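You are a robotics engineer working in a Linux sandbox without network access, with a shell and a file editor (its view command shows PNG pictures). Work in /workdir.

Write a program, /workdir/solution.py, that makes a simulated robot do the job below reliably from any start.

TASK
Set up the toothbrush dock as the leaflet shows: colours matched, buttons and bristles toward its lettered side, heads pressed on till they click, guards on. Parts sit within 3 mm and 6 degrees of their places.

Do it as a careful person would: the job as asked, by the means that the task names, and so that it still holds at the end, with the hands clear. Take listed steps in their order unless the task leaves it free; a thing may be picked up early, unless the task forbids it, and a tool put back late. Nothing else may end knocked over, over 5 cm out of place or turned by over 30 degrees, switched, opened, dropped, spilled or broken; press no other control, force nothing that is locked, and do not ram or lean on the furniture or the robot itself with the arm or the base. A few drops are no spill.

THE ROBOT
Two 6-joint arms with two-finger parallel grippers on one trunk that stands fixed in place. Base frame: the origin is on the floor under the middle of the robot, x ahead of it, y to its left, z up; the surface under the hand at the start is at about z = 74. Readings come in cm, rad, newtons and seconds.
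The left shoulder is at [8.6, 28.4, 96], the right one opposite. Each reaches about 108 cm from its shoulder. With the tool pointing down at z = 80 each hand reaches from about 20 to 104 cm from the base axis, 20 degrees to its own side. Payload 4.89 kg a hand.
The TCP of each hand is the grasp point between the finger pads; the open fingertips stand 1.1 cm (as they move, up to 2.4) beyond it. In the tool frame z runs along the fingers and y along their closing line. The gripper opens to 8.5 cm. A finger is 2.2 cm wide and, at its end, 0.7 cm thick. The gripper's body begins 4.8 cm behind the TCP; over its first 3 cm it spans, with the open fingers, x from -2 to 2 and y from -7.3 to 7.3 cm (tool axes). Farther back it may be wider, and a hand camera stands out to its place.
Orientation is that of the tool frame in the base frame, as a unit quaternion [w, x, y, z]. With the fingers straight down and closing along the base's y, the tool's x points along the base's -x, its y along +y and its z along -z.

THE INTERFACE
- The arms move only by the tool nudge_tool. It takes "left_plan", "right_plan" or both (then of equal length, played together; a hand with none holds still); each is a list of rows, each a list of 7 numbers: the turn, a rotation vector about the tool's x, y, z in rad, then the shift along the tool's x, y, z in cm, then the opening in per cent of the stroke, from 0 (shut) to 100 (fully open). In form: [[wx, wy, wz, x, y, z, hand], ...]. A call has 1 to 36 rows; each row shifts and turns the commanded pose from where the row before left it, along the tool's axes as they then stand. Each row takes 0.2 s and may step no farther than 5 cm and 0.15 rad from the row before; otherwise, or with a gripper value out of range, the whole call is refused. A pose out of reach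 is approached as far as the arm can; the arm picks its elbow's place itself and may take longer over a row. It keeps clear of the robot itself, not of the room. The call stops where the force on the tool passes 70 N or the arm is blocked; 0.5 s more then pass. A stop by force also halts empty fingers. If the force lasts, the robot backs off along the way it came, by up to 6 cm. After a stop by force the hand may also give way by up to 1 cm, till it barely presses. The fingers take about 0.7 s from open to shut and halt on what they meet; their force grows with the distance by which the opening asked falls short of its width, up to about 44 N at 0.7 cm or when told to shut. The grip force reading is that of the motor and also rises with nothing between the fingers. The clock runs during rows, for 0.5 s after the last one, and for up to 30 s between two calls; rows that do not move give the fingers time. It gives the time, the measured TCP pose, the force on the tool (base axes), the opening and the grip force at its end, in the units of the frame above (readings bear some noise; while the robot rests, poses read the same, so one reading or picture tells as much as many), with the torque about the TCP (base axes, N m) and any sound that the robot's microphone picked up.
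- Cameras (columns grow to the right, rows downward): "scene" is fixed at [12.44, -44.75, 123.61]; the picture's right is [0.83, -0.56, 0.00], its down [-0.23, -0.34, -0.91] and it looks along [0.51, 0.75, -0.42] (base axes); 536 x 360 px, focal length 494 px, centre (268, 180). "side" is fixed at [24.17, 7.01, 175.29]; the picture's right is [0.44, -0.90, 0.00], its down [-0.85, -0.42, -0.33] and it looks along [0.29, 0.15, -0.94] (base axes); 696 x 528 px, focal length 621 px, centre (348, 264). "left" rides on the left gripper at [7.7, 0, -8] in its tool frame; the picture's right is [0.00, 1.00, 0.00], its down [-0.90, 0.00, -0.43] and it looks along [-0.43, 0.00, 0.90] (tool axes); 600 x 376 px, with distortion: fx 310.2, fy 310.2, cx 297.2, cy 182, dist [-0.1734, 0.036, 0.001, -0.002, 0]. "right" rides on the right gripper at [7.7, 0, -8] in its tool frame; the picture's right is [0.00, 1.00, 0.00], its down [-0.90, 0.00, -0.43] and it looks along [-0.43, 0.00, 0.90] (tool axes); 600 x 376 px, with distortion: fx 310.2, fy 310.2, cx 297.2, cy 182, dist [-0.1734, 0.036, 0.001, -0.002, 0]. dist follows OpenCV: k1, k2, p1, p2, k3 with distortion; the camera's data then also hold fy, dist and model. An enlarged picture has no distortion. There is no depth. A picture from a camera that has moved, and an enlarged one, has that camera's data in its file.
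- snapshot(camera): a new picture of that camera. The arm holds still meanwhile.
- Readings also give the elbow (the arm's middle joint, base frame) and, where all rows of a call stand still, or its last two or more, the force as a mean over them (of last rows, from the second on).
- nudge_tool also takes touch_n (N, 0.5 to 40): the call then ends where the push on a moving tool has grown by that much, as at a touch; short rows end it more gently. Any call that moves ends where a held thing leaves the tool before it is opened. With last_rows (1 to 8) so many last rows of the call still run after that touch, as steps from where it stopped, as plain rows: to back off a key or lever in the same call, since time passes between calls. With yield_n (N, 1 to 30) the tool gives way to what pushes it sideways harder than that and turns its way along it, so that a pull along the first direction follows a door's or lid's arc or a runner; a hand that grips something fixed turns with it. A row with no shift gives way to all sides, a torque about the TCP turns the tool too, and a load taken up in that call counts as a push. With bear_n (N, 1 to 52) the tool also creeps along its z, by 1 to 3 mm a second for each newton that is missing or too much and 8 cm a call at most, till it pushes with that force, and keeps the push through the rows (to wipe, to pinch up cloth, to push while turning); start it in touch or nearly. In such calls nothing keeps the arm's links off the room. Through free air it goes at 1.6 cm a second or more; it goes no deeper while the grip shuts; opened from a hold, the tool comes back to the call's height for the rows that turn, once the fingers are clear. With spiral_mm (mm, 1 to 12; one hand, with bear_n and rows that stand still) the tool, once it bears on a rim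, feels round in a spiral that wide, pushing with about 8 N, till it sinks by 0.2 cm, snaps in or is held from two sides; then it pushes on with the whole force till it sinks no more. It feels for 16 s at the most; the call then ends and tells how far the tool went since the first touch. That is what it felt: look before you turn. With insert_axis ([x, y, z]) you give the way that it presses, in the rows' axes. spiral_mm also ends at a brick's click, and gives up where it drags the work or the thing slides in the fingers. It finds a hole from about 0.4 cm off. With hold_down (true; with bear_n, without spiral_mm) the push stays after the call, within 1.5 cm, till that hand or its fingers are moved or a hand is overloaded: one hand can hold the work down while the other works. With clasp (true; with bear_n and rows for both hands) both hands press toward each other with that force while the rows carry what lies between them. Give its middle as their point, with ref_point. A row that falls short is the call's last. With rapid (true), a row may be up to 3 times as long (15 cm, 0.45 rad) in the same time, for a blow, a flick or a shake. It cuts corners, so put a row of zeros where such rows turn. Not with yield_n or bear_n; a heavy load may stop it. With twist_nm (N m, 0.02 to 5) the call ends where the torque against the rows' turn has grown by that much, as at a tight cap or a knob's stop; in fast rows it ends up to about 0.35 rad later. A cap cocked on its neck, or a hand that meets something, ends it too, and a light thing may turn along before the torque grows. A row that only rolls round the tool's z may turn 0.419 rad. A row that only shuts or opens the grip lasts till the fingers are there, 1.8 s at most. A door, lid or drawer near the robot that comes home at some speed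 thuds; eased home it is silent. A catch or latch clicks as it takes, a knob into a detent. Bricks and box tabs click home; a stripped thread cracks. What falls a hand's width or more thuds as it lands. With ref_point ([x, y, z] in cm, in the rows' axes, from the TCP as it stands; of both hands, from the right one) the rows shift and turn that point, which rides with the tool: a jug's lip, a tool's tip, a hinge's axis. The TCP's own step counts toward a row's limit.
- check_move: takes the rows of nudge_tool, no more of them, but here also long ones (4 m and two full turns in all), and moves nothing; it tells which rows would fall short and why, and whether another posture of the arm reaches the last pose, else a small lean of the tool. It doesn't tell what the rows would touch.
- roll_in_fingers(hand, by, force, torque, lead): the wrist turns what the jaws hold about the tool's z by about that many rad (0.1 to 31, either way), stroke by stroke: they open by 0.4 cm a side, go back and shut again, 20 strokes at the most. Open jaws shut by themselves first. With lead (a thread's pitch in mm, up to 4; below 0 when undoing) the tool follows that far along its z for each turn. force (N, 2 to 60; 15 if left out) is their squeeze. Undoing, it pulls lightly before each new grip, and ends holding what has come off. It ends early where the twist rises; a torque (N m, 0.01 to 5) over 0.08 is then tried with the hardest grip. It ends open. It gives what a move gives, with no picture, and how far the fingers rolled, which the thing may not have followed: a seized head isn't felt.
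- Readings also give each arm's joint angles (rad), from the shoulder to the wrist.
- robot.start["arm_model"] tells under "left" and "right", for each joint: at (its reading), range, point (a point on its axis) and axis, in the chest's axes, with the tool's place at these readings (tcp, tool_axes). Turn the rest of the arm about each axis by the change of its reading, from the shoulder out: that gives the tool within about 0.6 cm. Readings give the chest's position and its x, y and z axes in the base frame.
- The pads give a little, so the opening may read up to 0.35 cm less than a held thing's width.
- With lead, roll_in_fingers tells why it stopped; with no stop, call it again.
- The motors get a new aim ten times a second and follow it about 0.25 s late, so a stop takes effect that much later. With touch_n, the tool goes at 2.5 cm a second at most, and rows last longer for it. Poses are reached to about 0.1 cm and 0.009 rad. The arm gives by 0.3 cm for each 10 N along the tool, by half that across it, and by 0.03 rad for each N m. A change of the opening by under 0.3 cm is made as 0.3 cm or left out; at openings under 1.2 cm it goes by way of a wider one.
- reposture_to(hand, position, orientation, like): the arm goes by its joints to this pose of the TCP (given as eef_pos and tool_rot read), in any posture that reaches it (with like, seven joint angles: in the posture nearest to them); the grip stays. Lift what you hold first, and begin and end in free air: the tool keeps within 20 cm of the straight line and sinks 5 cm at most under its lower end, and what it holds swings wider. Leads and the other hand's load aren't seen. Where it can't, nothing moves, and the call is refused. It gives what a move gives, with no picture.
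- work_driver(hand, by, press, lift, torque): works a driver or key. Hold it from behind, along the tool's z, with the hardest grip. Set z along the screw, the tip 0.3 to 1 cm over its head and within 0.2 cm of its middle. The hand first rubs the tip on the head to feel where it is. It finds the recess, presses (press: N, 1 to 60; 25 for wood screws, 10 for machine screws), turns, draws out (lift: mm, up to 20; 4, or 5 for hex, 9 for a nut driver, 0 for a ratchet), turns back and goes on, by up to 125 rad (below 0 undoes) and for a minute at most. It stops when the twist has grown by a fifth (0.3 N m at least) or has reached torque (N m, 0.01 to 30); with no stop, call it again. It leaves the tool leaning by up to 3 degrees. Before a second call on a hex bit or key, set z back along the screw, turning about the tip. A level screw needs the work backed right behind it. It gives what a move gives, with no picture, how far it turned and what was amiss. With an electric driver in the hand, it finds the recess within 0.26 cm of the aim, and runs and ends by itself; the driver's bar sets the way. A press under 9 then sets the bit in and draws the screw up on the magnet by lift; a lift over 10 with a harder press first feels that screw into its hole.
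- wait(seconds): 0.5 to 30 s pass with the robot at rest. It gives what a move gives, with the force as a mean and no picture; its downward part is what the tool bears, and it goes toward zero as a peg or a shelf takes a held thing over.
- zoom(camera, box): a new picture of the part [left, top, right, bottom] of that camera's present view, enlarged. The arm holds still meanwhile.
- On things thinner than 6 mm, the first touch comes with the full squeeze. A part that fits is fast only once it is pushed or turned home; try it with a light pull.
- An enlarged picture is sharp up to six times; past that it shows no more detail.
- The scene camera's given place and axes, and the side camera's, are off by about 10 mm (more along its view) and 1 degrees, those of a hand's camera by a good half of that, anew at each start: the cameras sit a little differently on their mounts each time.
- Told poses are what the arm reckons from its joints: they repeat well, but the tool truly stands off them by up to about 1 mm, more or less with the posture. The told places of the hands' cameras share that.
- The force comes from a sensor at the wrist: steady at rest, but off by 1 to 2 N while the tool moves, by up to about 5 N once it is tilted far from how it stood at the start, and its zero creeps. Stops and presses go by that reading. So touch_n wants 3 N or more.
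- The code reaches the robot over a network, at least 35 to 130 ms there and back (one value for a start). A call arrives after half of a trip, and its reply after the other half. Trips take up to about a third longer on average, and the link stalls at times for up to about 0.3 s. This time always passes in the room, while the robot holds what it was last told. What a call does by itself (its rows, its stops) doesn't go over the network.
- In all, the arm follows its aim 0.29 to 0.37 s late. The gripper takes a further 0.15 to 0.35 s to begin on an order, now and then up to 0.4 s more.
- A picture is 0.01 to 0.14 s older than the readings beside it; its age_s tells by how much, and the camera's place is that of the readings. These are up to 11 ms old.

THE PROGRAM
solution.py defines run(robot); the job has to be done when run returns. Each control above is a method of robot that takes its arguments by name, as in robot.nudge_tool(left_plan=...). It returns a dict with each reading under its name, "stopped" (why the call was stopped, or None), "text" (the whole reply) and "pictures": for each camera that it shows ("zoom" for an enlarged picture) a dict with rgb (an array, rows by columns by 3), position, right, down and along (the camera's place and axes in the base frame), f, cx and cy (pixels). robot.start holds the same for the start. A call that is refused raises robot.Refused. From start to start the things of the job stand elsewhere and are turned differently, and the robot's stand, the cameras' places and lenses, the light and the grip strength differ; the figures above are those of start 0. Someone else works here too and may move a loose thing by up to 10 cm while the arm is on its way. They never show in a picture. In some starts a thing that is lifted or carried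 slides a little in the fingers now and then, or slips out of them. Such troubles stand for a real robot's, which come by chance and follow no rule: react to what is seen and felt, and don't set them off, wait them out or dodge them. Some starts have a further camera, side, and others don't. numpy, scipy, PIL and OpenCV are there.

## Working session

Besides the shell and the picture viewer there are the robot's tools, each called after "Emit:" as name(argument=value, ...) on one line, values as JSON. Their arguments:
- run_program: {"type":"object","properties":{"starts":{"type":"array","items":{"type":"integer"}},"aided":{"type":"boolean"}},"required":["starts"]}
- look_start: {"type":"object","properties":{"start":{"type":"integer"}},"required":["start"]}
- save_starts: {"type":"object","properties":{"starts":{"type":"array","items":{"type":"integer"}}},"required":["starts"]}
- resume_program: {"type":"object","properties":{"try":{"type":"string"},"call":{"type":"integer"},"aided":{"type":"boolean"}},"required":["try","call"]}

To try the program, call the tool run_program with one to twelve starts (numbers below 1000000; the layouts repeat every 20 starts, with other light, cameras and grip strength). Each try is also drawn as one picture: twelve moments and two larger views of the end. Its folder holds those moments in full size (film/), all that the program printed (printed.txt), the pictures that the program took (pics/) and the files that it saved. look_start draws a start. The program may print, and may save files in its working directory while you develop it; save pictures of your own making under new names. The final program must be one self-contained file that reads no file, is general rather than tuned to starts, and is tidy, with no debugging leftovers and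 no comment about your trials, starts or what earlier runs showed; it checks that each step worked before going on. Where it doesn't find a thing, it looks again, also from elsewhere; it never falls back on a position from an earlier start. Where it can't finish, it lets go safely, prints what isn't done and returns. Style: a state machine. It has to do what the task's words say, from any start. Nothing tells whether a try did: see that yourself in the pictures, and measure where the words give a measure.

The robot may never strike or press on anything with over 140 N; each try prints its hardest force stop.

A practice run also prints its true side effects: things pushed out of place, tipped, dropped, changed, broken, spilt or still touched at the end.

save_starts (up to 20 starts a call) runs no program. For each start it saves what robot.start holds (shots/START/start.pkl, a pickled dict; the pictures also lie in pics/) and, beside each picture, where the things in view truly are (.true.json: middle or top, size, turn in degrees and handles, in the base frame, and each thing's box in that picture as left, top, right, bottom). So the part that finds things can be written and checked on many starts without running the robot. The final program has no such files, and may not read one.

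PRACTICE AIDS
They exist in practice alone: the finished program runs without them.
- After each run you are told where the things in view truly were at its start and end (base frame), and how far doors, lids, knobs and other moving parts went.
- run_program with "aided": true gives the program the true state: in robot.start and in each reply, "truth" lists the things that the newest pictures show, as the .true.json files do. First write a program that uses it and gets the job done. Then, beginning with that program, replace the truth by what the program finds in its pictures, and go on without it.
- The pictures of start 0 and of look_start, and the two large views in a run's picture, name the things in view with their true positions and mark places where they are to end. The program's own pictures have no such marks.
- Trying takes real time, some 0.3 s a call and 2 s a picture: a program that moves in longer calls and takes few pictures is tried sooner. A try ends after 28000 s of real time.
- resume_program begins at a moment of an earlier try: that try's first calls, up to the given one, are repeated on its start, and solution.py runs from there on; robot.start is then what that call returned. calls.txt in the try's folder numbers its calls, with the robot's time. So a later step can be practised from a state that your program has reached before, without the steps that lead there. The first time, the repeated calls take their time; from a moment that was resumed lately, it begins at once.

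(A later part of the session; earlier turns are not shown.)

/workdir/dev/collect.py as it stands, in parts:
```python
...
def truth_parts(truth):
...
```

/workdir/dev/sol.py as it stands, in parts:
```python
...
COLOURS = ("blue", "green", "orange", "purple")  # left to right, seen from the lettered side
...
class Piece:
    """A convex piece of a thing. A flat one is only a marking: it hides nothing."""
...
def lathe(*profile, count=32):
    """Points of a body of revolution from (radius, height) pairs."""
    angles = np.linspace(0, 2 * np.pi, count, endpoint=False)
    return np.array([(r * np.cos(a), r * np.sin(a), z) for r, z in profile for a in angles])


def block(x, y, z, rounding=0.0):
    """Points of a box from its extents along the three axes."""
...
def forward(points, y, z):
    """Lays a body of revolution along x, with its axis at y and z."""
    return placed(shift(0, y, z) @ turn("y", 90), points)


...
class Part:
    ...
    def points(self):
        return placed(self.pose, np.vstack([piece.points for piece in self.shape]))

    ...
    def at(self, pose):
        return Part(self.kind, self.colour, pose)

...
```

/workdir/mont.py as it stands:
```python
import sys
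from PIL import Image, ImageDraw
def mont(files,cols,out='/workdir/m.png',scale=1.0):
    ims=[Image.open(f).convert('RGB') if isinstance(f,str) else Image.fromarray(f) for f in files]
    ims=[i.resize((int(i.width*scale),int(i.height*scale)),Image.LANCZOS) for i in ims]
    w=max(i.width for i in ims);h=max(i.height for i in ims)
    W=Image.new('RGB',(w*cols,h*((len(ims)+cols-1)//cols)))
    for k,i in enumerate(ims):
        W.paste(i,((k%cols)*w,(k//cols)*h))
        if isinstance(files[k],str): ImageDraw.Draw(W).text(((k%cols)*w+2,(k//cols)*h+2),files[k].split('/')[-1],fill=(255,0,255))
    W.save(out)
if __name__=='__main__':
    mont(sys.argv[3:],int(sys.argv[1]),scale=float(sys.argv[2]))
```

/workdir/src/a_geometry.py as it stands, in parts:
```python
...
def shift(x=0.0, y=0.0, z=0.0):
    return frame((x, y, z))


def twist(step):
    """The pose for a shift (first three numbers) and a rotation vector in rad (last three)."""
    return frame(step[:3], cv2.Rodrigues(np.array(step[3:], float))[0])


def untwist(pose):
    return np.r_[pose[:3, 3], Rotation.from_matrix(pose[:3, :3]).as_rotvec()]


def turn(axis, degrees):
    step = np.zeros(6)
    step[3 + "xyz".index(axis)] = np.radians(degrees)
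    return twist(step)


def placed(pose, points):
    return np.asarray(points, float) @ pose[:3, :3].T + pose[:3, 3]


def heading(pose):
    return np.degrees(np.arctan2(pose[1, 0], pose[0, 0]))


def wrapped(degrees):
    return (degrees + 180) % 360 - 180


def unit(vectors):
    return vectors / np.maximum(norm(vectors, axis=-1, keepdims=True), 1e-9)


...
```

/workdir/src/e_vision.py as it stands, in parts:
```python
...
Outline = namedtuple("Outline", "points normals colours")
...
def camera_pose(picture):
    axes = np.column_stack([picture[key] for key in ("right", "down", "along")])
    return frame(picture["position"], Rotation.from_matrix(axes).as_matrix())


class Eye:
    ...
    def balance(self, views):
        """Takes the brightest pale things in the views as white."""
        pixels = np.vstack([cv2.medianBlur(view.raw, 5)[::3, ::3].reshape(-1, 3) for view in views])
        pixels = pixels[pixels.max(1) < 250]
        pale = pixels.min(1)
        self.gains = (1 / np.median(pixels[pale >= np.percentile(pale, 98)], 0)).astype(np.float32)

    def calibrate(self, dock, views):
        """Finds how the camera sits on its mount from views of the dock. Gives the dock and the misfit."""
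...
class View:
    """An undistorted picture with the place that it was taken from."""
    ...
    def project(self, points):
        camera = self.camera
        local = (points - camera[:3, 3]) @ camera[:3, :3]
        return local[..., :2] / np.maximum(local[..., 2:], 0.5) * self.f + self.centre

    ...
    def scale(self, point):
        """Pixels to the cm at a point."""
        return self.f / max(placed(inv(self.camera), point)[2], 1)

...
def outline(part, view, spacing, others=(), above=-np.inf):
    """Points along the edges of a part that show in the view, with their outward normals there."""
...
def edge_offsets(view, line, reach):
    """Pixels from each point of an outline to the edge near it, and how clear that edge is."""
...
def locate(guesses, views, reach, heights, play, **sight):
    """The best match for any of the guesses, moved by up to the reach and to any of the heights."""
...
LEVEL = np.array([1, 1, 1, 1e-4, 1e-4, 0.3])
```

```bash
cd /workdir; cat > dev/lib.py <<'EOF'
import sys,glob,pickle,time
sys.path[:0]=['/workdir','/workdir/dev']
from mont import mont
exec(''.join(open(f).read() for f in sorted(glob.glob('/workdir/src/[a-z]_*.py'))))
_src=open('/workdir/dev/collect.py').read(); exec(_src[:_src.index('def run')])
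np.set_printoptions(precision=3,suppress=True,linewidth=200)
class FakeEye(Eye):
    def __init__(s): s.error=np.eye(4); s.gains=np.full(3,1/255,'f4')
def load(run):
    rec,T=pickle.load(open(glob.glob(f'/workdir/runs/{run}*/rec.pkl')[0],'rb'))
    eye=FakeEye(); V={}
    ms=[inv(r[3])@camera_pose(r[1]) for r in rec]; eye.mount=ms[0]@twist(np.mean([untwist(inv(ms[0])@m) for m in ms],0))
    for tag,pic,gap,pose,aim in rec: V.setdefault(tag,[]).append(View(pic,gap,eye)); V[tag][-1].aim=aim
    eye.balance(V['survey']); parts=truth_parts(T); dock=[p for p in parts if p.kind=='dock'][0]
    true=dock.pose.copy(); eye.rms=eye.calibrate(dock,V['cal']); eye.off=dock.pose@inv(true)
    return eye,V,parts,dock
def draw(view,parts,text='',**kw):
    im=np.clip(view.raw*view.eye.gains*230,0,255).astype('u1').copy()
    for p in parts:
        l=outline(p,view,.1,**kw)
        for u in view.project(l.points): cv2.circle(im,(int(u[0]*8),int(u[1]*8)),8,(255,0,0) if p.colour!='orange' else (0,0,255),-1,cv2.LINE_AA,3)
    cv2.putText(im,text,(4,18),0,.6,(255,0,255),2); return im
EOF
cat > dev/t1.py <<'EOF'
exec(open('/workdir/dev/lib.py').read())
eye,V,parts,dock=load(sys.argv[1]); out=[]
print(eye.mount, [np.round(untwist(inv(v.aim)@v.tool)[:3],2).tolist() for v in V['survey']+V['cal']])
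for k,p in enumerate(parts):
    if k not in V: continue
    t=time.time(); g=p.at(eye.off@p.pose)
    yaws=range(0,{'ring':1,'guard':180}.get(p.kind,360),15)
    m=locate([g.at(shift(.4,-.3,.3)@g.pose@turn('z',a+7)) for a in yaws],V[k],1.,(-.3,.3),LEVEL,above=g.floor+(2 if p.kind=='handle' else -1))
    print(k,p,(m.part.pose-g.pose)[:3,3],round(wrapped(heading(m.part.pose)-heading(g.pose)),1),round(m.edges,2),round(m.colour,2),round(time.time()-t,1))
    if k in eval(sys.argv[2]): out+=[draw(v,[m.part],str(k)) for v in V[k]]
mont(out,4,scale=.8)
EOF
python3 dev/t1.py 011 "[1,2,3,7,8,13]"
```

```text
[[ 0.002 -0.903 -0.43   7.728]
 [ 1.     0.002  0.001 -0.023]
 [-0.    -0.43   0.903 -8.022]
 [ 0.     0.     0.     1.   ]] [[0.07, -0.04, -0.09], [0.02, 0.01, -0.08], [0.02, 0.05, -0.09], [0.01, 0.0, -0.11], [0.02, 0.02, -0.08], [0.01, -0.03, -0.08], [0.02, -0.03, -0.07], [0.02, -0.06, -0.1], [-0.01, -0.04, -0.06], [-0.15, 0.03, -0.09], [-0.03, -0.0, -0.11], [0.03, 0.02, -0.03], [-0.03, -0.04, -0.09], [-0.06, -0.03, -0.07], [-0.06, 0.04, -0.15]]
1 blue handle [ 0.114 -0.08  -0.05 ] -152.4 0.76 0.67 0.4
2 blue ring [ 0.178 -0.018 -0.143] 6.9 0.75 0.55 0.1
3 guard [-0.027 -0.037 -0.052] 0.4 0.83 0.95 0.2
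4 green handle [ 0.169 -0.039 -0.063] 176.4 0.73 0.87 0.4
5 green ring [ 0.112 -0.037 -0.056] 7.1 0.75 0.92 0.2
6 guard [-0.058  0.05  -0.029] 0.4 0.79 0.81 0.2
7 orange handle [ 0.139 -0.057 -0.022] -162.9 0.72 0.88 0.4
8 orange ring [ 0.19  -0.144 -0.14 ] 10.9 0.78 0.78 0.2
9 guard [-0.001  0.016 -0.054] 0.5 0.77 0.79 0.2
10 purple handle [ 0.095 -0.009 -0.05 ] 178.0 0.74 0.83 0.4
11 purple ring [ 0.148 -0.1   -0.096] 13.9 0.8 0.84 0.2
12 guard [-0.056 -0.046 -0.028] 0.0 0.8 0.92 0.3
13 head [ 0.031 -0.027 -0.072] 0.0 0.63 0.98 0.5
14 head [-0.052 -0.03  -0.107] -0.8 0.56 0.95 0.5
15 head [-0.07  -0.029 -0.077] -0.9 0.6 0.97 0.5
```

View /workdir/m.png

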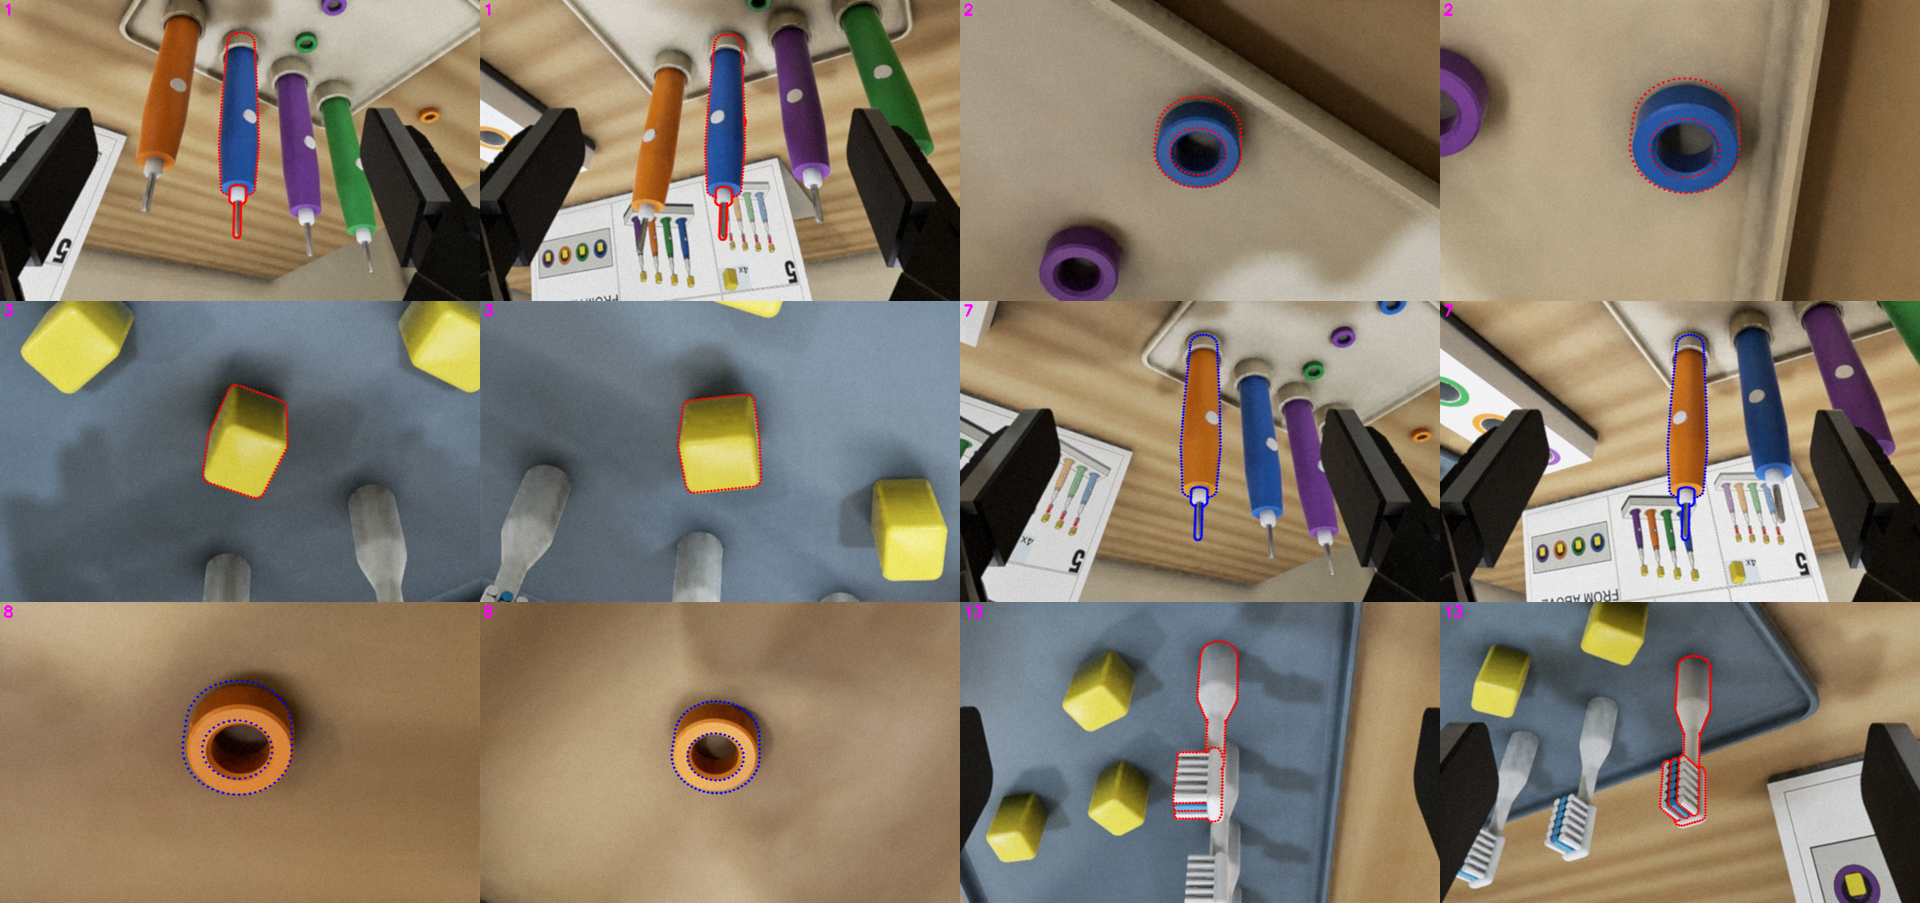

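Emit:
run_program(starts=[4,5,7,13,15,17,18], aided=true)

```text
start 4: the program ran to its end; ended at 206 s after 93 calls; force stops 0; side effects: none; picture: runs/012_start4/film.png
truly, at the start (base frame, cm): toothbrush dock middle [70.9, 24.0, 75.8], turned -170.0 degrees; blue toothbrush handle middle [77.8, 49.7, 82.7], turned -90.0 degrees; blue marker ring middle [65.6, 49.4, 75.0], turned 35.0 degrees; bristle guard middle [80.6, -11.3, 75.7], turned -20.0 degrees; green toothbrush handle middle [77.8, 60.9, 82.7], turned -90.0 degrees; green marker ring middle [64.6, 45.8, 75.0], turned 1.0 degrees; bristle guard middle [70.2, -3.4, 75.7], turned -122.0 degrees; orange toothbrush handle middle [77.8, 44.1, 82.7], turned -90.0 degrees; orange marker ring middle [60.0, 67.6, 74.4], turned -178.0 degrees; bristle guard middle [70.9, -15.1, 75.7], turned 76.0 degrees; purple toothbrush handle middle [77.8, 55.3, 82.7], turned -90.0 degrees; purple marker ring middle [73.8, 55.6, 75.0], turned -176.0 degrees; bristle guard middle [66.8, -16.0, 75.7], turned -13.0 degrees; brush head middle [74.5, 3.0, 78.4], turned -81.0 degrees; brush head middle [75.4, -2.4, 78.4], turned -81.0 degrees; brush head middle [76.2, -7.7, 78.4], turned -81.0 degrees
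truly, at the end (base frame, cm): toothbrush dock middle [70.9, 24.0, 75.8], turned -170.0 degrees; blue toothbrush handle middle [77.8, 49.7, 82.7], turned -90.0 degrees; blue marker ring middle [65.6, 49.4, 75.0], turned 35.0 degrees; bristle guard middle [80.6, -11.3, 75.7], turned -20.0 degrees; green toothbrush handle middle [77.8, 60.9, 82.7], turned -90.0 degrees; green marker ring middle [64.6, 45.8, 75.0], turned 1.0 degrees; bristle guard middle [70.2, -3.4, 75.7], turned -122.0 degrees; orange toothbrush handle middle [77.8, 44.1, 82.7], turned -90.0 degrees; orange marker ring middle [60.0, 67.6, 74.4], turned -178.0 degrees; bristle guard middle [70.9, -15.1, 75.7], turned 76.0 degrees; purple toothbrush handle middle [77.8, 55.3, 82.7], turned -90.0 degrees; purple marker ring middle [73.8, 55.6, 75.0], turned -176.0 degrees; bristle guard middle [66.8, -16.0, 75.7], turned -13.0 degrees; brush head middle [74.5, 3.0, 78.4], turned -81.0 degrees; brush head middle [75.4, -2.4, 78.4], turned -81.0 degrees; brush head middle [76.2, -7.7, 78.4], turned -81.0 degrees
cal 0.010864649823169611 [-0.0954 -0.0702 -0.2678  0.004  -0.006  -0.002 ] [71.00425447 24.04624759 77.56086422] 99.8016031144271

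start 5: the program ran to its end; ended at 225 s after 94 calls; force stops 0; side effects: none; picture: runs/012_start5/film.png
truly, at the start (base frame, cm): toothbrush dock middle [69.3, 8.8, 75.8], turned 37.0 degrees; blue toothbrush handle middle [70.2, 33.3, 82.7], turned -95.0 degrees; blue marker ring middle [65.1, 32.2, 75.0], turned 172.0 degrees; bristle guard middle [67.6, -15.1, 75.7], turned -171.0 degrees; green toothbrush handle middle [71.1, 44.5, 82.7], turned -95.0 degrees; green marker ring middle [64.6, 37.0, 75.0], turned -83.0 degrees; bristle guard middle [66.8, -10.5, 75.7], turned -71.0 degrees; orange toothbrush handle middle [69.7, 27.7, 82.7], turned -95.0 degrees; orange marker ring middle [62.0, 46.4, 75.0], turned -180.0 degrees; bristle guard middle [69.5, -29.0, 75.7], turned 35.0 degrees; purple toothbrush handle middle [70.7, 38.9, 82.7], turned -95.0 degrees; purple marker ring middle [62.2, 27.1, 75.0], turned -118.0 degrees; bristle guard middle [60.6, -20.8, 75.7], turned -28.0 degrees; brush head middle [72.0, -11.4, 78.4], turned -86.0 degrees; brush head middle [72.4, -16.8, 78.4], turned -86.0 degrees; brush head middle [72.7, -22.2, 78.4], turned -86.0 degrees
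truly, at the end (base frame, cm): toothbrush dock middle [59.9, 11.8, 75.8], turned 38.0 degrees; blue toothbrush handle middle [70.2, 33.3, 82.7], turned -95.0 degrees; blue marker ring middle [65.1, 32.2, 75.0], turned 172.0 degrees; bristle guard middle [67.6, -15.1, 75.7], turned -171.0 degrees; green toothbrush handle middle [71.1, 44.5, 82.7], turned -95.0 degrees; green marker ring middle [64.6, 37.0, 75.0], turned -83.0 degrees; bristle guard middle [66.8, -10.5, 75.7], turned -71.0 degrees; orange toothbrush handle middle [69.7, 27.7, 82.7], turned -95.0 degrees; orange marker ring middle [62.0, 46.4, 75.0], turned -180.0 degrees; bristle guard middle [69.5, -29.0, 75.7], turned 35.0 degrees; purple toothbrush handle middle [70.7, 38.9, 82.7], turned -95.0 degrees; purple marker ring middle [62.2, 27.1, 75.0], turned -118.0 degrees; bristle guard middle [60.6, -20.8, 75.7], turned -28.0 degrees; brush head middle [72.0, -11.4, 78.4], turned -86.0 degrees; brush head middle [72.4, -16.8, 78.4], turned -86.0 degrees; brush head middle [72.7, -22.2, 78.4], turned -86.0 degrees
cal 0.013075540232836524 [ 0.6451  0.4826  0.4559  0.0013 -0.002  -0.0093] [69.29082455  8.97593087 77.5766492 ] -52.54489483056488

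start 7: the program ran to its end; ended at 218 s after 93 calls; force stops 0; side effects: none; picture: runs/012_start7/film.png
truly, at the start (base frame, cm): toothbrush dock middle [71.3, 14.8, 75.8], turned 174.0 degrees; blue toothbrush handle middle [77.8, 44.7, 82.7], turned -90.0 degrees; blue marker ring middle [69.4, 43.9, 75.0], turned -23.0 degrees; bristle guard middle [75.7, 1.2, 75.7], turned -64.0 degrees; green toothbrush handle middle [77.8, 55.9, 82.7], turned -90.0 degrees; green marker ring middle [59.2, 38.2, 74.4], turned 83.0 degrees; bristle guard middle [72.5, -14.9, 75.7], turned 149.0 degrees; orange toothbrush handle middle [77.8, 39.1, 82.7], turned -90.0 degrees; orange marker ring middle [65.9, 62.5, 74.4], turned -164.0 degrees; bristle guard middle [66.7, -14.3, 75.7], turned 1.0 degrees; purple toothbrush handle middle [77.8, 50.3, 82.7], turned -90.0 degrees; purple marker ring middle [64.4, 47.3, 75.0], turned -75.0 degrees; bristle guard middle [61.3, -23.7, 75.1], turned 176.0 degrees; brush head middle [79.3, -1.6, 78.4], turned -96.0 degrees; brush head middle [78.8, -6.9, 78.4], turned -96.0 degrees; brush head middle [78.3, -12.3, 78.4], turned -96.0 degrees
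truly, at the end (base frame, cm): toothbrush dock middle [71.3, 14.8, 75.8], turned 174.0 degrees; blue toothbrush handle middle [77.8, 44.7, 82.7], turned -90.0 degrees; blue marker ring middle [69.4, 43.9, 75.0], turned -23.0 degrees; bristle guard middle [75.7, 1.2, 75.7], turned -64.0 degrees; green toothbrush handle middle [77.8, 55.9, 82.7], turned -90.0 degrees; green marker ring middle [59.2, 38.2, 74.4], turned 83.0 degrees; bristle guard middle [72.5, -14.9, 75.7], turned 149.0 degrees; orange toothbrush handle middle [77.8, 39.1, 82.7], turned -90.0 degrees; orange marker ring middle [65.9, 62.5, 74.4], turned -164.0 degrees; bristle guard middle [66.7, -14.3, 75.7], turned 1.0 degrees; purple toothbrush handle middle [77.8, 50.3, 82.7], turned -90.0 degrees; purple marker ring middle [64.4, 47.3, 75.0], turned -75.0 degrees; bristle guard middle [61.3, -23.7, 75.1], turned 176.0 degrees; brush head middle [79.3, -1.6, 78.4], turned -96.0 degrees; brush head middle [78.8, -6.9, 78.4], turned -96.0 degrees; brush head middle [78.3, -12.3, 78.4], turned -96.0 degrees
cal 0.009396012357109193 [-0.6913 -0.4134  0.0258 -0.0028  0.008   0.006 ] [71.36122819 14.71196718 77.5852461 ] 84.56872790565404

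start 13: the program ran to its end; ended at 222 s after 94 calls; force stops 0; side effects: none; picture: runs/012_start13/film.png
truly, at the start (base frame, cm): toothbrush dock middle [60.0, 31.5, 75.8], turned 138.0 degrees; blue toothbrush handle middle [67.8, 54.7, 82.7], turned -90.0 degrees; blue marker ring middle [61.5, 51.4, 75.0], turned 49.0 degrees; bristle guard middle [51.9, 3.2, 74.9], turned 179.0 degrees; green toothbrush handle middle [67.8, 65.9, 82.7], turned -90.0 degrees; green marker ring middle [61.5, 55.7, 75.0], turned 96.0 degrees; bristle guard middle [63.2, 6.7, 75.7], turned 42.0 degrees; orange toothbrush handle middle [67.8, 49.1, 82.7], turned -90.0 degrees; orange marker ring middle [63.0, 72.9, 74.4], turned -106.0 degrees; bristle guard middle [63.8, -10.8, 75.7], turned 42.0 degrees; purple toothbrush handle middle [67.8, 60.3, 82.7], turned -90.0 degrees; purple marker ring middle [58.3, 47.2, 75.0], turned -52.0 degrees; bristle guard middle [62.4, -4.3, 75.7], turned 125.0 degrees; brush head middle [69.1, 6.8, 78.4], turned -92.0 degrees; brush head middle [68.9, 1.4, 78.4], turned -92.0 degrees; brush head middle [68.6, -4.0, 78.4], turned -92.0 degrees
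truly, at the end (base frame, cm): toothbrush dock middle [60.0, 31.5, 75.8], turned 138.0 degrees; blue toothbrush handle middle [67.8, 54.7, 82.7], turned -90.0 degrees; blue marker ring middle [61.5, 51.4, 75.0], turned 49.0 degrees; bristle guard middle [51.9, 3.2, 74.9], turned 179.0 degrees; green toothbrush handle middle [67.8, 65.9, 82.7], turned -90.0 degrees; green marker ring middle [61.5, 55.7, 75.0], turned 96.0 degrees; bristle guard middle [63.2, 6.7, 75.7], turned 42.0 degrees; orange toothbrush handle middle [67.8, 49.1, 82.7], turned -90.0 degrees; orange marker ring middle [63.0, 72.9, 74.4], turned -106.0 degrees; bristle guard middle [63.8, -10.8, 75.7], turned 42.0 degrees; purple toothbrush handle middle [67.8, 60.3, 82.7], turned -90.0 degrees; purple marker ring middle [58.3, 47.2, 75.0], turned -52.0 degrees; bristle guard middle [62.4, -4.3, 75.7], turned 125.0 degrees; brush head middle [69.1, 6.8, 78.4], turned -92.0 degrees; brush head middle [68.9, 1.4, 78.4], turned -92.0 degrees; brush head middle [68.6, -4.0, 78.4], turned -92.0 degrees
cal 0.01863495401194557 [ 0.1114  0.414  -0.5085 -0.0019 -0.0137  0.0064] [59.99658044 31.49234369 77.62479429] 47.74564615039455

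start 15: the program ran to its end; ended at 223 s after 94 calls; force stops 0; side effects: none; picture: runs/012_start15/film.png
truly, at the start (base frame, cm): toothbrush dock middle [64.9, 9.8, 75.8], turned -178.0 degrees; blue toothbrush handle middle [67.8, 39.7, 82.7], turned -90.0 degrees; blue marker ring middle [54.4, 34.5, 75.0], turned -113.0 degrees; bristle guard middle [59.9, -13.4, 75.7], turned 130.0 degrees; green toothbrush handle middle [67.8, 50.9, 82.7], turned -90.0 degrees; green marker ring middle [64.1, 38.7, 75.0], turned 179.0 degrees; bristle guard middle [60.5, -18.3, 75.7], turned 59.0 degrees; orange toothbrush handle middle [67.8, 34.1, 82.7], turned -90.0 degrees; orange marker ring middle [56.1, 60.4, 74.4], turned 60.0 degrees; bristle guard middle [64.2, -13.1, 75.7], turned -24.0 degrees; purple toothbrush handle middle [67.8, 45.3, 82.7], turned -90.0 degrees; purple marker ring middle [51.7, 40.2, 74.4], turned 37.0 degrees; bristle guard middle [60.9, -22.9, 75.7], turned 11.0 degrees; brush head middle [70.1, -7.1, 78.4], turned -100.0 degrees; brush head middle [69.2, -12.4, 78.4], turned -100.0 degrees; brush head middle [68.3, -17.7, 78.4], turned -100.0 degrees
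truly, at the end (base frame, cm): toothbrush dock middle [64.9, 9.8, 75.8], turned -178.0 degrees; blue toothbrush handle middle [67.8, 39.7, 82.7], turned -90.0 degrees; blue marker ring middle [54.4, 34.5, 75.0], turned -113.0 degrees; bristle guard middle [59.9, -13.4, 75.7], turned 130.0 degrees; green toothbrush handle middle [67.8, 50.9, 82.7], turned -90.0 degrees; green marker ring middle [64.1, 38.7, 75.0], turned 179.0 degrees; bristle guard middle [60.5, -18.3, 75.7], turned 59.0 degrees; orange toothbrush handle middle [67.8, 34.1, 82.7], turned -90.0 degrees; orange marker ring middle [56.1, 60.4, 74.4], turned 60.0 degrees; bristle guard middle [64.2, -13.1, 75.7], turned -24.0 degrees; purple toothbrush handle middle [67.8, 45.3, 82.7], turned -90.0 degrees; purple marker ring middle [51.7, 40.2, 74.4], turned 37.0 degrees; bristle guard middle [60.9, -22.9, 75.7], turned 11.0 degrees; brush head middle [70.1, -7.1, 78.4], turned -100.0 degrees; brush head middle [69.2, -12.4, 78.4], turned -100.0 degrees; brush head middle [68.3, -17.7, 78.4], turned -100.0 degrees
cal 0.017588409756644725 [-0.2908 -0.1352 -1.1945 -0.0057 -0.0029 -0.0158] [64.95319398  9.90656634 77.56128317] 92.30503197142902

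start 17: the program ran to its end; ended at 224 s after 93 calls; force stops 0; side effects: none; picture: runs/012_start17/film.png
truly, at the start (base frame, cm): toothbrush dock middle [57.6, 20.1, 75.8], turned 23.0 degrees; blue toothbrush handle middle [67.7, 44.6, 82.7], turned -90.0 degrees; blue marker ring middle [56.3, 40.7, 75.0], turned 76.0 degrees; bristle guard middle [53.8, 5.6, 75.0], turned -141.0 degrees; green toothbrush handle middle [67.7, 55.8, 82.7], turned -90.0 degrees; green marker ring middle [62.7, 33.8, 74.4], turned 37.0 degrees; bristle guard middle [65.1, -18.2, 75.7], turned -27.0 degrees; orange toothbrush handle middle [67.7, 39.0, 82.7], turned -90.0 degrees; orange marker ring middle [60.7, 58.4, 75.0], turned 137.0 degrees; bristle guard middle [57.0, -15.5, 75.7], turned 125.0 degrees; purple toothbrush handle middle [67.7, 50.2, 82.7], turned -90.0 degrees; purple marker ring middle [59.9, 45.6, 75.0], turned -78.0 degrees; bristle guard middle [60.5, -3.0, 75.7], turned -16.0 degrees; brush head middle [70.0, -2.7, 78.4], turned -96.0 degrees; brush head middle [69.5, -8.0, 78.4], turned -96.0 degrees; brush head middle [69.0, -13.4, 78.4], turned -96.0 degrees
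truly, at the end (base frame, cm): toothbrush dock middle [57.6, 20.1, 75.8], turned 23.0 degrees; blue toothbrush handle middle [67.7, 44.6, 82.7], turned -90.0 degrees; blue marker ring middle [56.3, 40.7, 75.0], turned 76.0 degrees; bristle guard middle [53.8, 5.6, 75.0], turned -141.0 degrees; green toothbrush handle middle [67.7, 55.8, 82.7], turned -90.0 degrees; green marker ring middle [62.7, 33.8, 74.4], turned 37.0 degrees; bristle guard middle [65.1, -18.2, 75.7], turned -27.0 degrees; orange toothbrush handle middle [67.7, 39.0, 82.7], turned -90.0 degrees; orange marker ring middle [60.7, 58.4, 75.0], turned 137.0 degrees; bristle guard middle [57.0, -15.5, 75.7], turned 125.0 degrees; purple toothbrush handle middle [67.7, 50.2, 82.7], turned -90.0 degrees; purple marker ring middle [59.9, 45.6, 75.0], turned -78.0 degrees; bristle guard middle [60.5, -3.0, 75.7], turned -16.0 degrees; brush head middle [70.0, -2.7, 78.4], turned -96.0 degrees; brush head middle [69.5, -8.0, 78.4], turned -96.0 degrees; brush head middle [69.0, -13.4, 78.4], turned -96.0 degrees
cal 0.013739806279113753 [ 0.2955  0.1879 -0.6233 -0.0079  0.0012 -0.0115] [57.47868273 20.06820064 77.61849744] -66.21142162220076

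start 18: the program ran to its end; ended at 215 s after 93 calls; force stops 0; side effects: none; picture: runs/012_start18/film.png
truly, at the start (base frame, cm): toothbrush dock middle [52.8, 10.0, 75.8], turned 32.0 degrees; blue toothbrush handle middle [57.8, 34.7, 82.7], turned -90.0 degrees; blue marker ring middle [53.2, 31.3, 75.0], turned 30.0 degrees; bristle guard middle [50.1, -17.5, 75.7], turned -121.0 degrees; green toothbrush handle middle [57.8, 45.9, 82.7], turned -90.0 degrees; green marker ring middle [52.0, 27.0, 75.0], turned -171.0 degrees; bristle guard middle [53.5, -27.5, 75.7], turned -55.0 degrees; orange toothbrush handle middle [57.8, 29.1, 82.7], turned -90.0 degrees; orange marker ring middle [46.7, 53.0, 74.4], turned -4.0 degrees; bristle guard middle [45.1, -19.2, 75.7], turned -28.0 degrees; purple toothbrush handle middle [57.8, 40.3, 82.7], turned -90.0 degrees; purple marker ring middle [46.0, 30.3, 75.0], turned 80.0 degrees; bristle guard middle [45.4, -24.4, 75.7], turned 25.0 degrees; brush head middle [56.7, -11.9, 78.4], turned -85.0 degrees; brush head middle [57.2, -17.3, 78.4], turned -85.0 degrees; brush head middle [57.7, -22.7, 78.4], turned -85.0 degrees
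truly, at the end (base frame, cm): toothbrush dock middle [52.8, 10.0, 75.8], turned 32.0 degrees; blue toothbrush handle middle [57.8, 34.7, 82.7], turned -90.0 degrees; blue marker ring middle [53.2, 31.3, 75.0], turned 30.0 degrees; bristle guard middle [50.1, -17.5, 75.7], turned -121.0 degrees; green toothbrush handle middle [57.8, 45.9, 82.7], turned -90.0 degrees; green marker ring middle [52.0, 27.0, 75.0], turned -171.0 degrees; bristle guard middle [53.5, -27.5, 75.7], turned -55.0 degrees; orange toothbrush handle middle [57.8, 29.1, 82.7], turned -90.0 degrees; orange marker ring middle [46.7, 53.0, 74.4], turned -4.0 degrees; bristle guard middle [45.1, -19.2, 75.7], turned -28.0 degrees; purple toothbrush handle middle [57.8, 40.3, 82.7], turned -90.0 degrees; purple marker ring middle [46.0, 30.3, 75.0], turned 80.0 degrees; bristle guard middle [45.4, -24.4, 75.7], turned 25.0 degrees; brush head middle [56.7, -11.9, 78.4], turned -85.0 degrees; brush head middle [57.2, -17.3, 78.4], turned -85.0 degrees; brush head middle [57.7, -22.7, 78.4], turned -85.0 degrees
cal 0.017047413786523056 [ 0.6508  0.1069 -0.4059  0.0084  0.0049  0.0043] [52.64688144 10.01264866 77.52844617] -58.17379488004616
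```

```bash
cd /workdir
cat > dev/dims.py <<'EOF'
exec(open('/workdir/dev/lib.py').read())
class P2:  # cheap piece
    def __init__(s,pts,*a,**k): s.points=np.asarray(pts,float)
def build(kind,d,Piece,colour=None):
    if kind=='ring': r,c,h,hole=d; return [Piece(lathe((r-c,0),(r,c),(r,h-c),(r-c,h)),colour),Piece(lathe((hole,h)),flat=True)]
    if kind=='guard': a,b,h,r=d; return [Piece(block((-a,a),(-b,b),(0,h),r),'yellow')]
    if kind=='handle':
        r0,r1,r2,r3,r4,h,rc,hc,rp,hp,bz,br,bx=d
        return [Piece(lathe((r0,0),(r1,4),(r2,7.5),(r3,10.5),(r4,h)),colour),Piece(lathe((rc,h),(rc,hc-.1),(rc-.08,hc)),'white'),
          Piece(lathe((rp,hc-.05),(rp,hp-.15),(rp-.06,hp),count=16)),Piece(forward(lathe((br,1.),(br,bx)),0,bz),'white')]
    rf,hf,hc,rn,rn2,xb,xf,w,z0,z1,ro,tr,tx,ty,tz0,tz1=d
    tuft=lathe((tr,.15),(tr,tx),count=12)
    return [Piece(lathe((rf,0),(rf,hf),(rn,hc)),'white'),Piece(lathe((rn,3.),(rn2,5.8),count=16),'white'),Piece(block((xb,xf),(-w,w),(z0,z1),ro),'white')]+[Piece(np.vstack([forward(tuft,y,z) for z in (tz0,tz1)]),c) for y,c in((-ty,'white'),(0,'blue'),(ty,'white'))]
D0={'ring':[.96,.04,.8,.62],'guard':[1.05,.9,2.3,.2],'handle':[1.2,1.28,1.35,1.35,1.05,13.5,.5,14.3,.2,16.3,8.3,.55,1.42],
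    'head':[.75,2.5,3.7,.33,.3,-.25,.25,.6,5.5,7.6,.2,.14,1.15,.35,5.75,7.4]}
data=[load(r) for r in ('011','012_start4','012_start13','012_start17','012_start18')]
for kind in sys.argv[1:]:
    d=np.array(D0[kind]); inst=[]
    for eye,V,parts,dock in data:
        for k,p in enumerate(parts):
            if p.kind==kind and k in V and not p.tilt: inst.append([p.at(eye.off@p.pose),V[k],(eye.off@p.pose)[2,3]])
    inst=inst[:16]
    for it in range(4):
        S={c:build(kind,d,Piece,c) for c in COLOURS+(None,)}
        shape=lambda k,c=None:S[c]
        obs=[]
        for I in inst:
            kw=dict(above=I[2]+(2.2 if kind=='handle' else -1))
            if it==0: I[0]=locate([I[0]],I[1],.4,(0,),LEVEL*[1,1,.03,1,1,.2],**kw).part
            o=[]
            for v in I[1]:
                for n in range(len(S[None])):
                    full=S[I[0].colour]; 
                    l=outline(I[0],v,.1,**kw)
                    # points of this piece: on its hull
                    px=v.project(placed(I[0].pose,full[n].points)).astype('f4'); hull=cv2.convexHull(px)
                    u=v.project(l.points); mine=np.array([abs(cv2.pointPolygonTest(hull,tuple(map(float,q)),True))<.02 for q in u])
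                    if not mine.any(): continue
                    l=Outline(l.points[mine],l.normals[mine],0); sc=v.scale(I[0].pose[:3,3])
                    off,w=edge_offsets(v,l,max((.15,.1,.06,.05)[it]*sc,2))
                    o.append((v,n,u[mine]+off[:,None]*l.normals,w,sc))
            obs.append(o)
        def res_i(i,d,st,sh=None):
            sh=sh or build(kind,d,P2); pose=inst[i][0].pose@twist([*st[:3],0,0,st[3]]); r=[]
            for v,n,e,w,sc in obs[i]:
                px=v.project(placed(pose,sh[n].points)); a=px[cv2.convexHull(px.astype('f4'),returnPoints=False)[:,0]]; nn=unit((np.roll(a,-1,0)-a)[:,::-1]*(1,-1))
                r.append(((e[:,None]-a)*nn).sum(2).max(1)/sc*w)
            return np.concatenate(r+[np.full(12,(pose[2,3]-inst[i][2])*.2),[st[3]*.1]])
        nd=len(d); x=np.r_[d,np.zeros(4*len(inst))]
        for g in range(4):
            sh=build(kind,x[:nd],P2); R=[res_i(i,0,x[nd+4*i:nd+4*i+4],sh) for i in range(len(inst))]; r=np.concatenate(R); J=np.zeros((len(r),len(x))); at=np.r_[0,np.cumsum([len(q) for q in R])]
            for j in range(nd):
                dd=x[:nd].copy(); dd[j]+=.003; s2=build(kind,dd,P2); J[:,j]=(np.concatenate([res_i(i,0,x[nd+4*i:nd+4*i+4],s2) for i in range(len(inst))])-r)/.003
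            for i in range(len(inst)):
                for j in range(4):
                    st=x[nd+4*i:nd+4*i+4].copy(); st[j]+=.003; J[at[i]:at[i+1],nd+4*i+j]=(res_i(i,0,st,sh)-R[i])/.003
            W=1/(1+(r/.025)**2)**2; x-=np.linalg.solve((J.T*W)@J+np.eye(len(x))*.3,(J.T*W)@r)
        d=x[:nd]
        for i,I in enumerate(inst): st=x[nd+4*i:nd+4*i+4]; I[0]=I[0].at(I[0].pose@twist([*st[:3],0,0,st[3]]))
    print(kind,d,np.median(abs(r)),'dz',np.mean([I[0].pose[2,3]-I[2] for I in inst]))
    S={c:build(kind,d,Piece,c) for c in COLOURS+(None,)}
    mont([draw(v,[I[0]]) for I in inst[::5] for v in I[1]],4,out=f'/workdir/m_{kind}.png')
EOF
time python3 dev/dims.py ring guard handle head; python3 -c "
from PIL import Image
from mont import mont
import numpy as np
a=[np.array(Image.open(f'm_{k}.png')) for k in ('ring','handle','head')]
mont([x[r*376:(r+1)*376,c*600+150:c*600+450] for x in a for r,c in ((0,0),(0,1),(0,2),(0,3),(1,0),(1,1))],6)"
```

```text
ring [0.972 0.056 0.792 0.629] 0.007125416784555228 dz -0.028374576779294003
guard [1.032 0.88  2.54  0.266] 0.008012618088659895 dz -0.16673597671082785
handle [ 1.299  1.301  1.313  1.313  1.053 13.476  0.506 14.263  0.21  16.258  8.266  0.554  1.553] 0.012149717377128763 dz -0.005191194443487035
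head [ 0.734  2.333  3.548  0.369  0.289 -0.374  0.239  0.623  5.443  7.571  0.249  0.113  1.131  0.368  5.637  7.338] 0.010142972000573578 dz -0.004607093997470694
real	0m28.562s
user	0m31.194s
sys	0m2.513s
```

View /workdir/m.png

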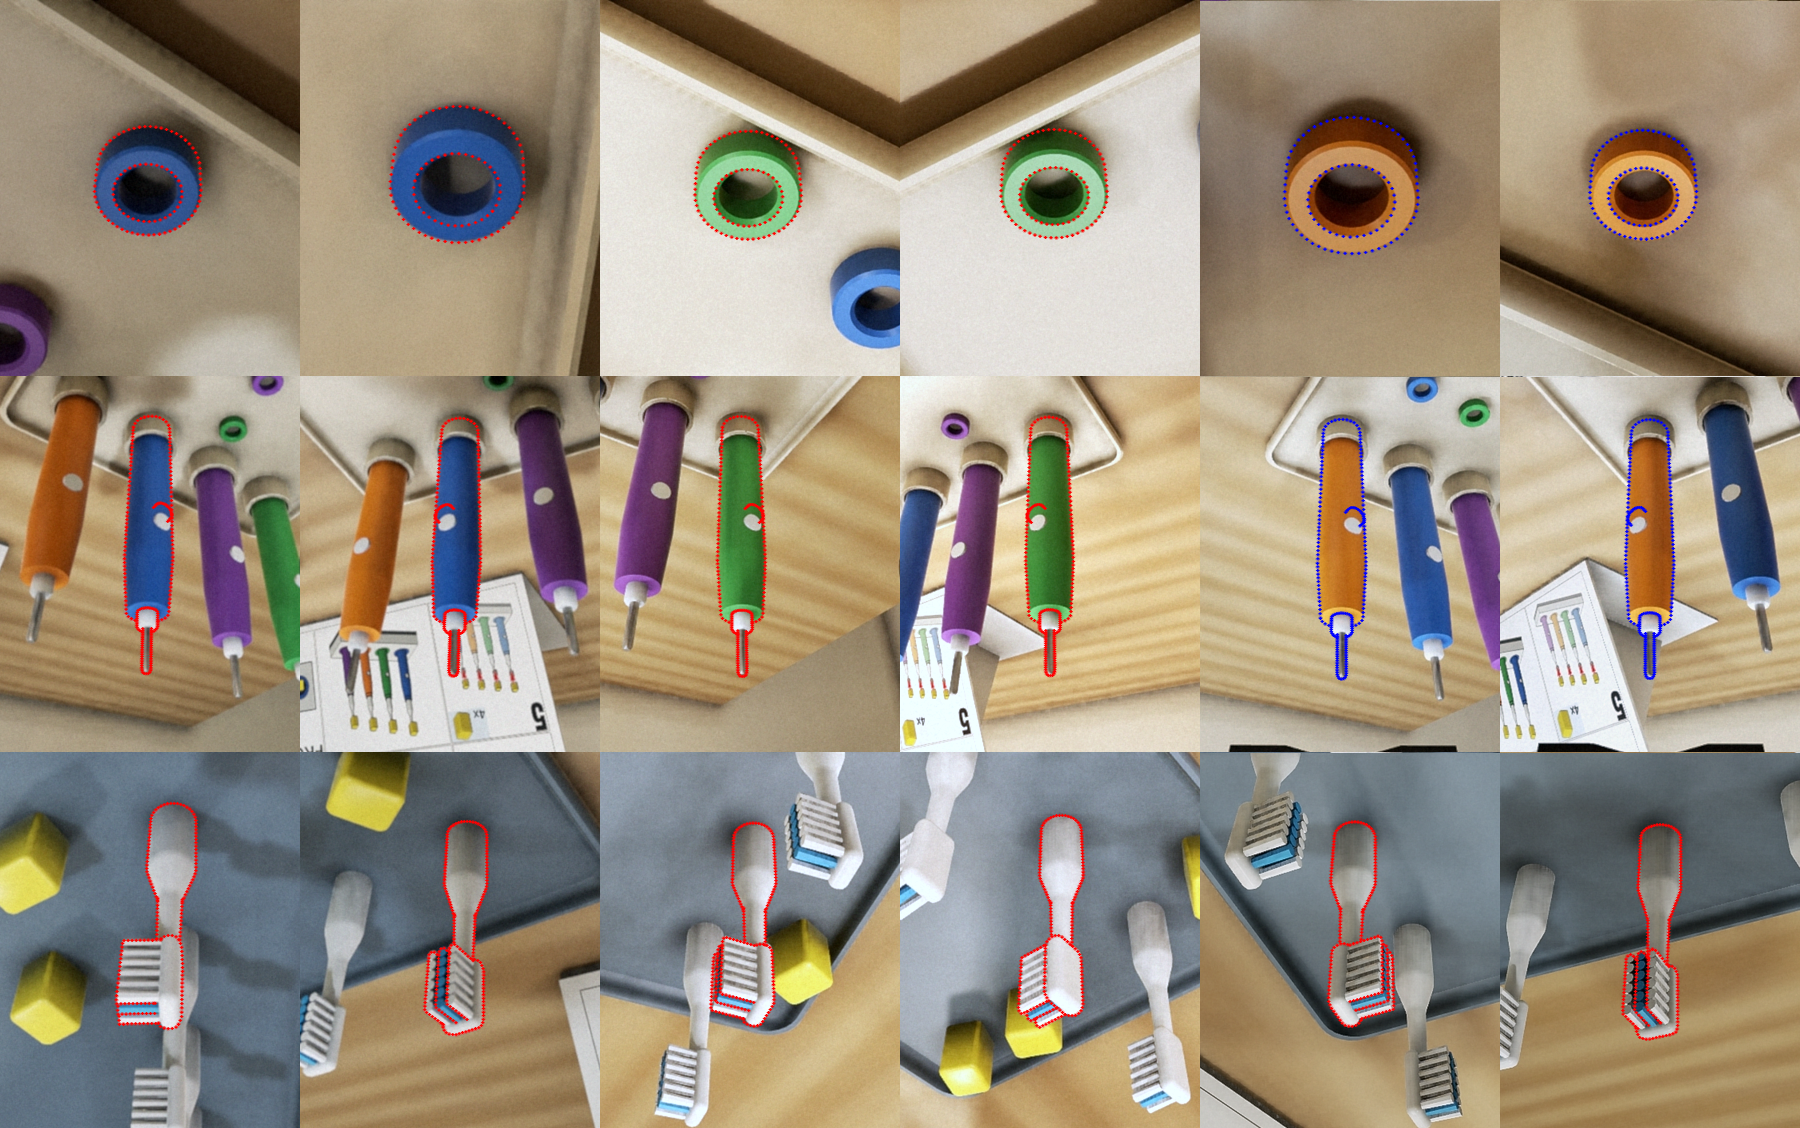

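```bash
cd /workdir; sed -i "s/Piece(block((-a,a),(-b,b),(0,h),r),'yellow')/Piece(np.maximum(block((-a,a),(-b,b),(-r,h),r),(-9,-9,0)),'yellow')/; s/'handle':\[.*\],/'handle':[1.3,1.3,1.31,1.31,1.05,13.48,.5,14.27,.21,16.26,8.9,.52,1.4],/; s/lathe((br,1.),(br,bx))/lathe((br,1.22),(br,bx))/" dev/dims.py; python3 dev/dims.py guard handle;  python3 -c "
from PIL import Image
from mont import mont
import numpy as np
a=[np.array(Image.open(f'm_{k}.png')) for k in ('guard','handle')]
mont([x[r*376+40:(r+1)*376-40,c*600+190:c*600+410] for x in a for r,c in ((0,0),(0,1),(0,2),(0,3),(1,0),(1,1))],6)"; cp m.png m1.png
cat > dev/t2.py <<'EOF'
exec(open('/workdir/dev/lib.py').read())
out=[]
for r in ('012_start13','012_start17'):
    eye,V,parts,dock=load(r)
    for k,p in enumerate(parts):
        if p.tilt: print(p,p.tilt,p.centre); out+=[draw(v,[]) for v in V[k]]
mont(out,4,scale=.7)
EOF
python3 dev/t2.py
```

```text
guard [1.029 0.878 2.33  0.265] 0.006806882038074492 dz 0.04179831588278926
handle [ 1.299  1.3    1.313  1.313  1.053 13.474  0.507 14.259  0.211 16.256  8.781  0.506  1.38 ] 0.012679719952494185 dz -0.005722765038751021
guard 90 [51.9, 3.2, 74.9]
guard 90 [53.8, 5.6, 75.0]
```

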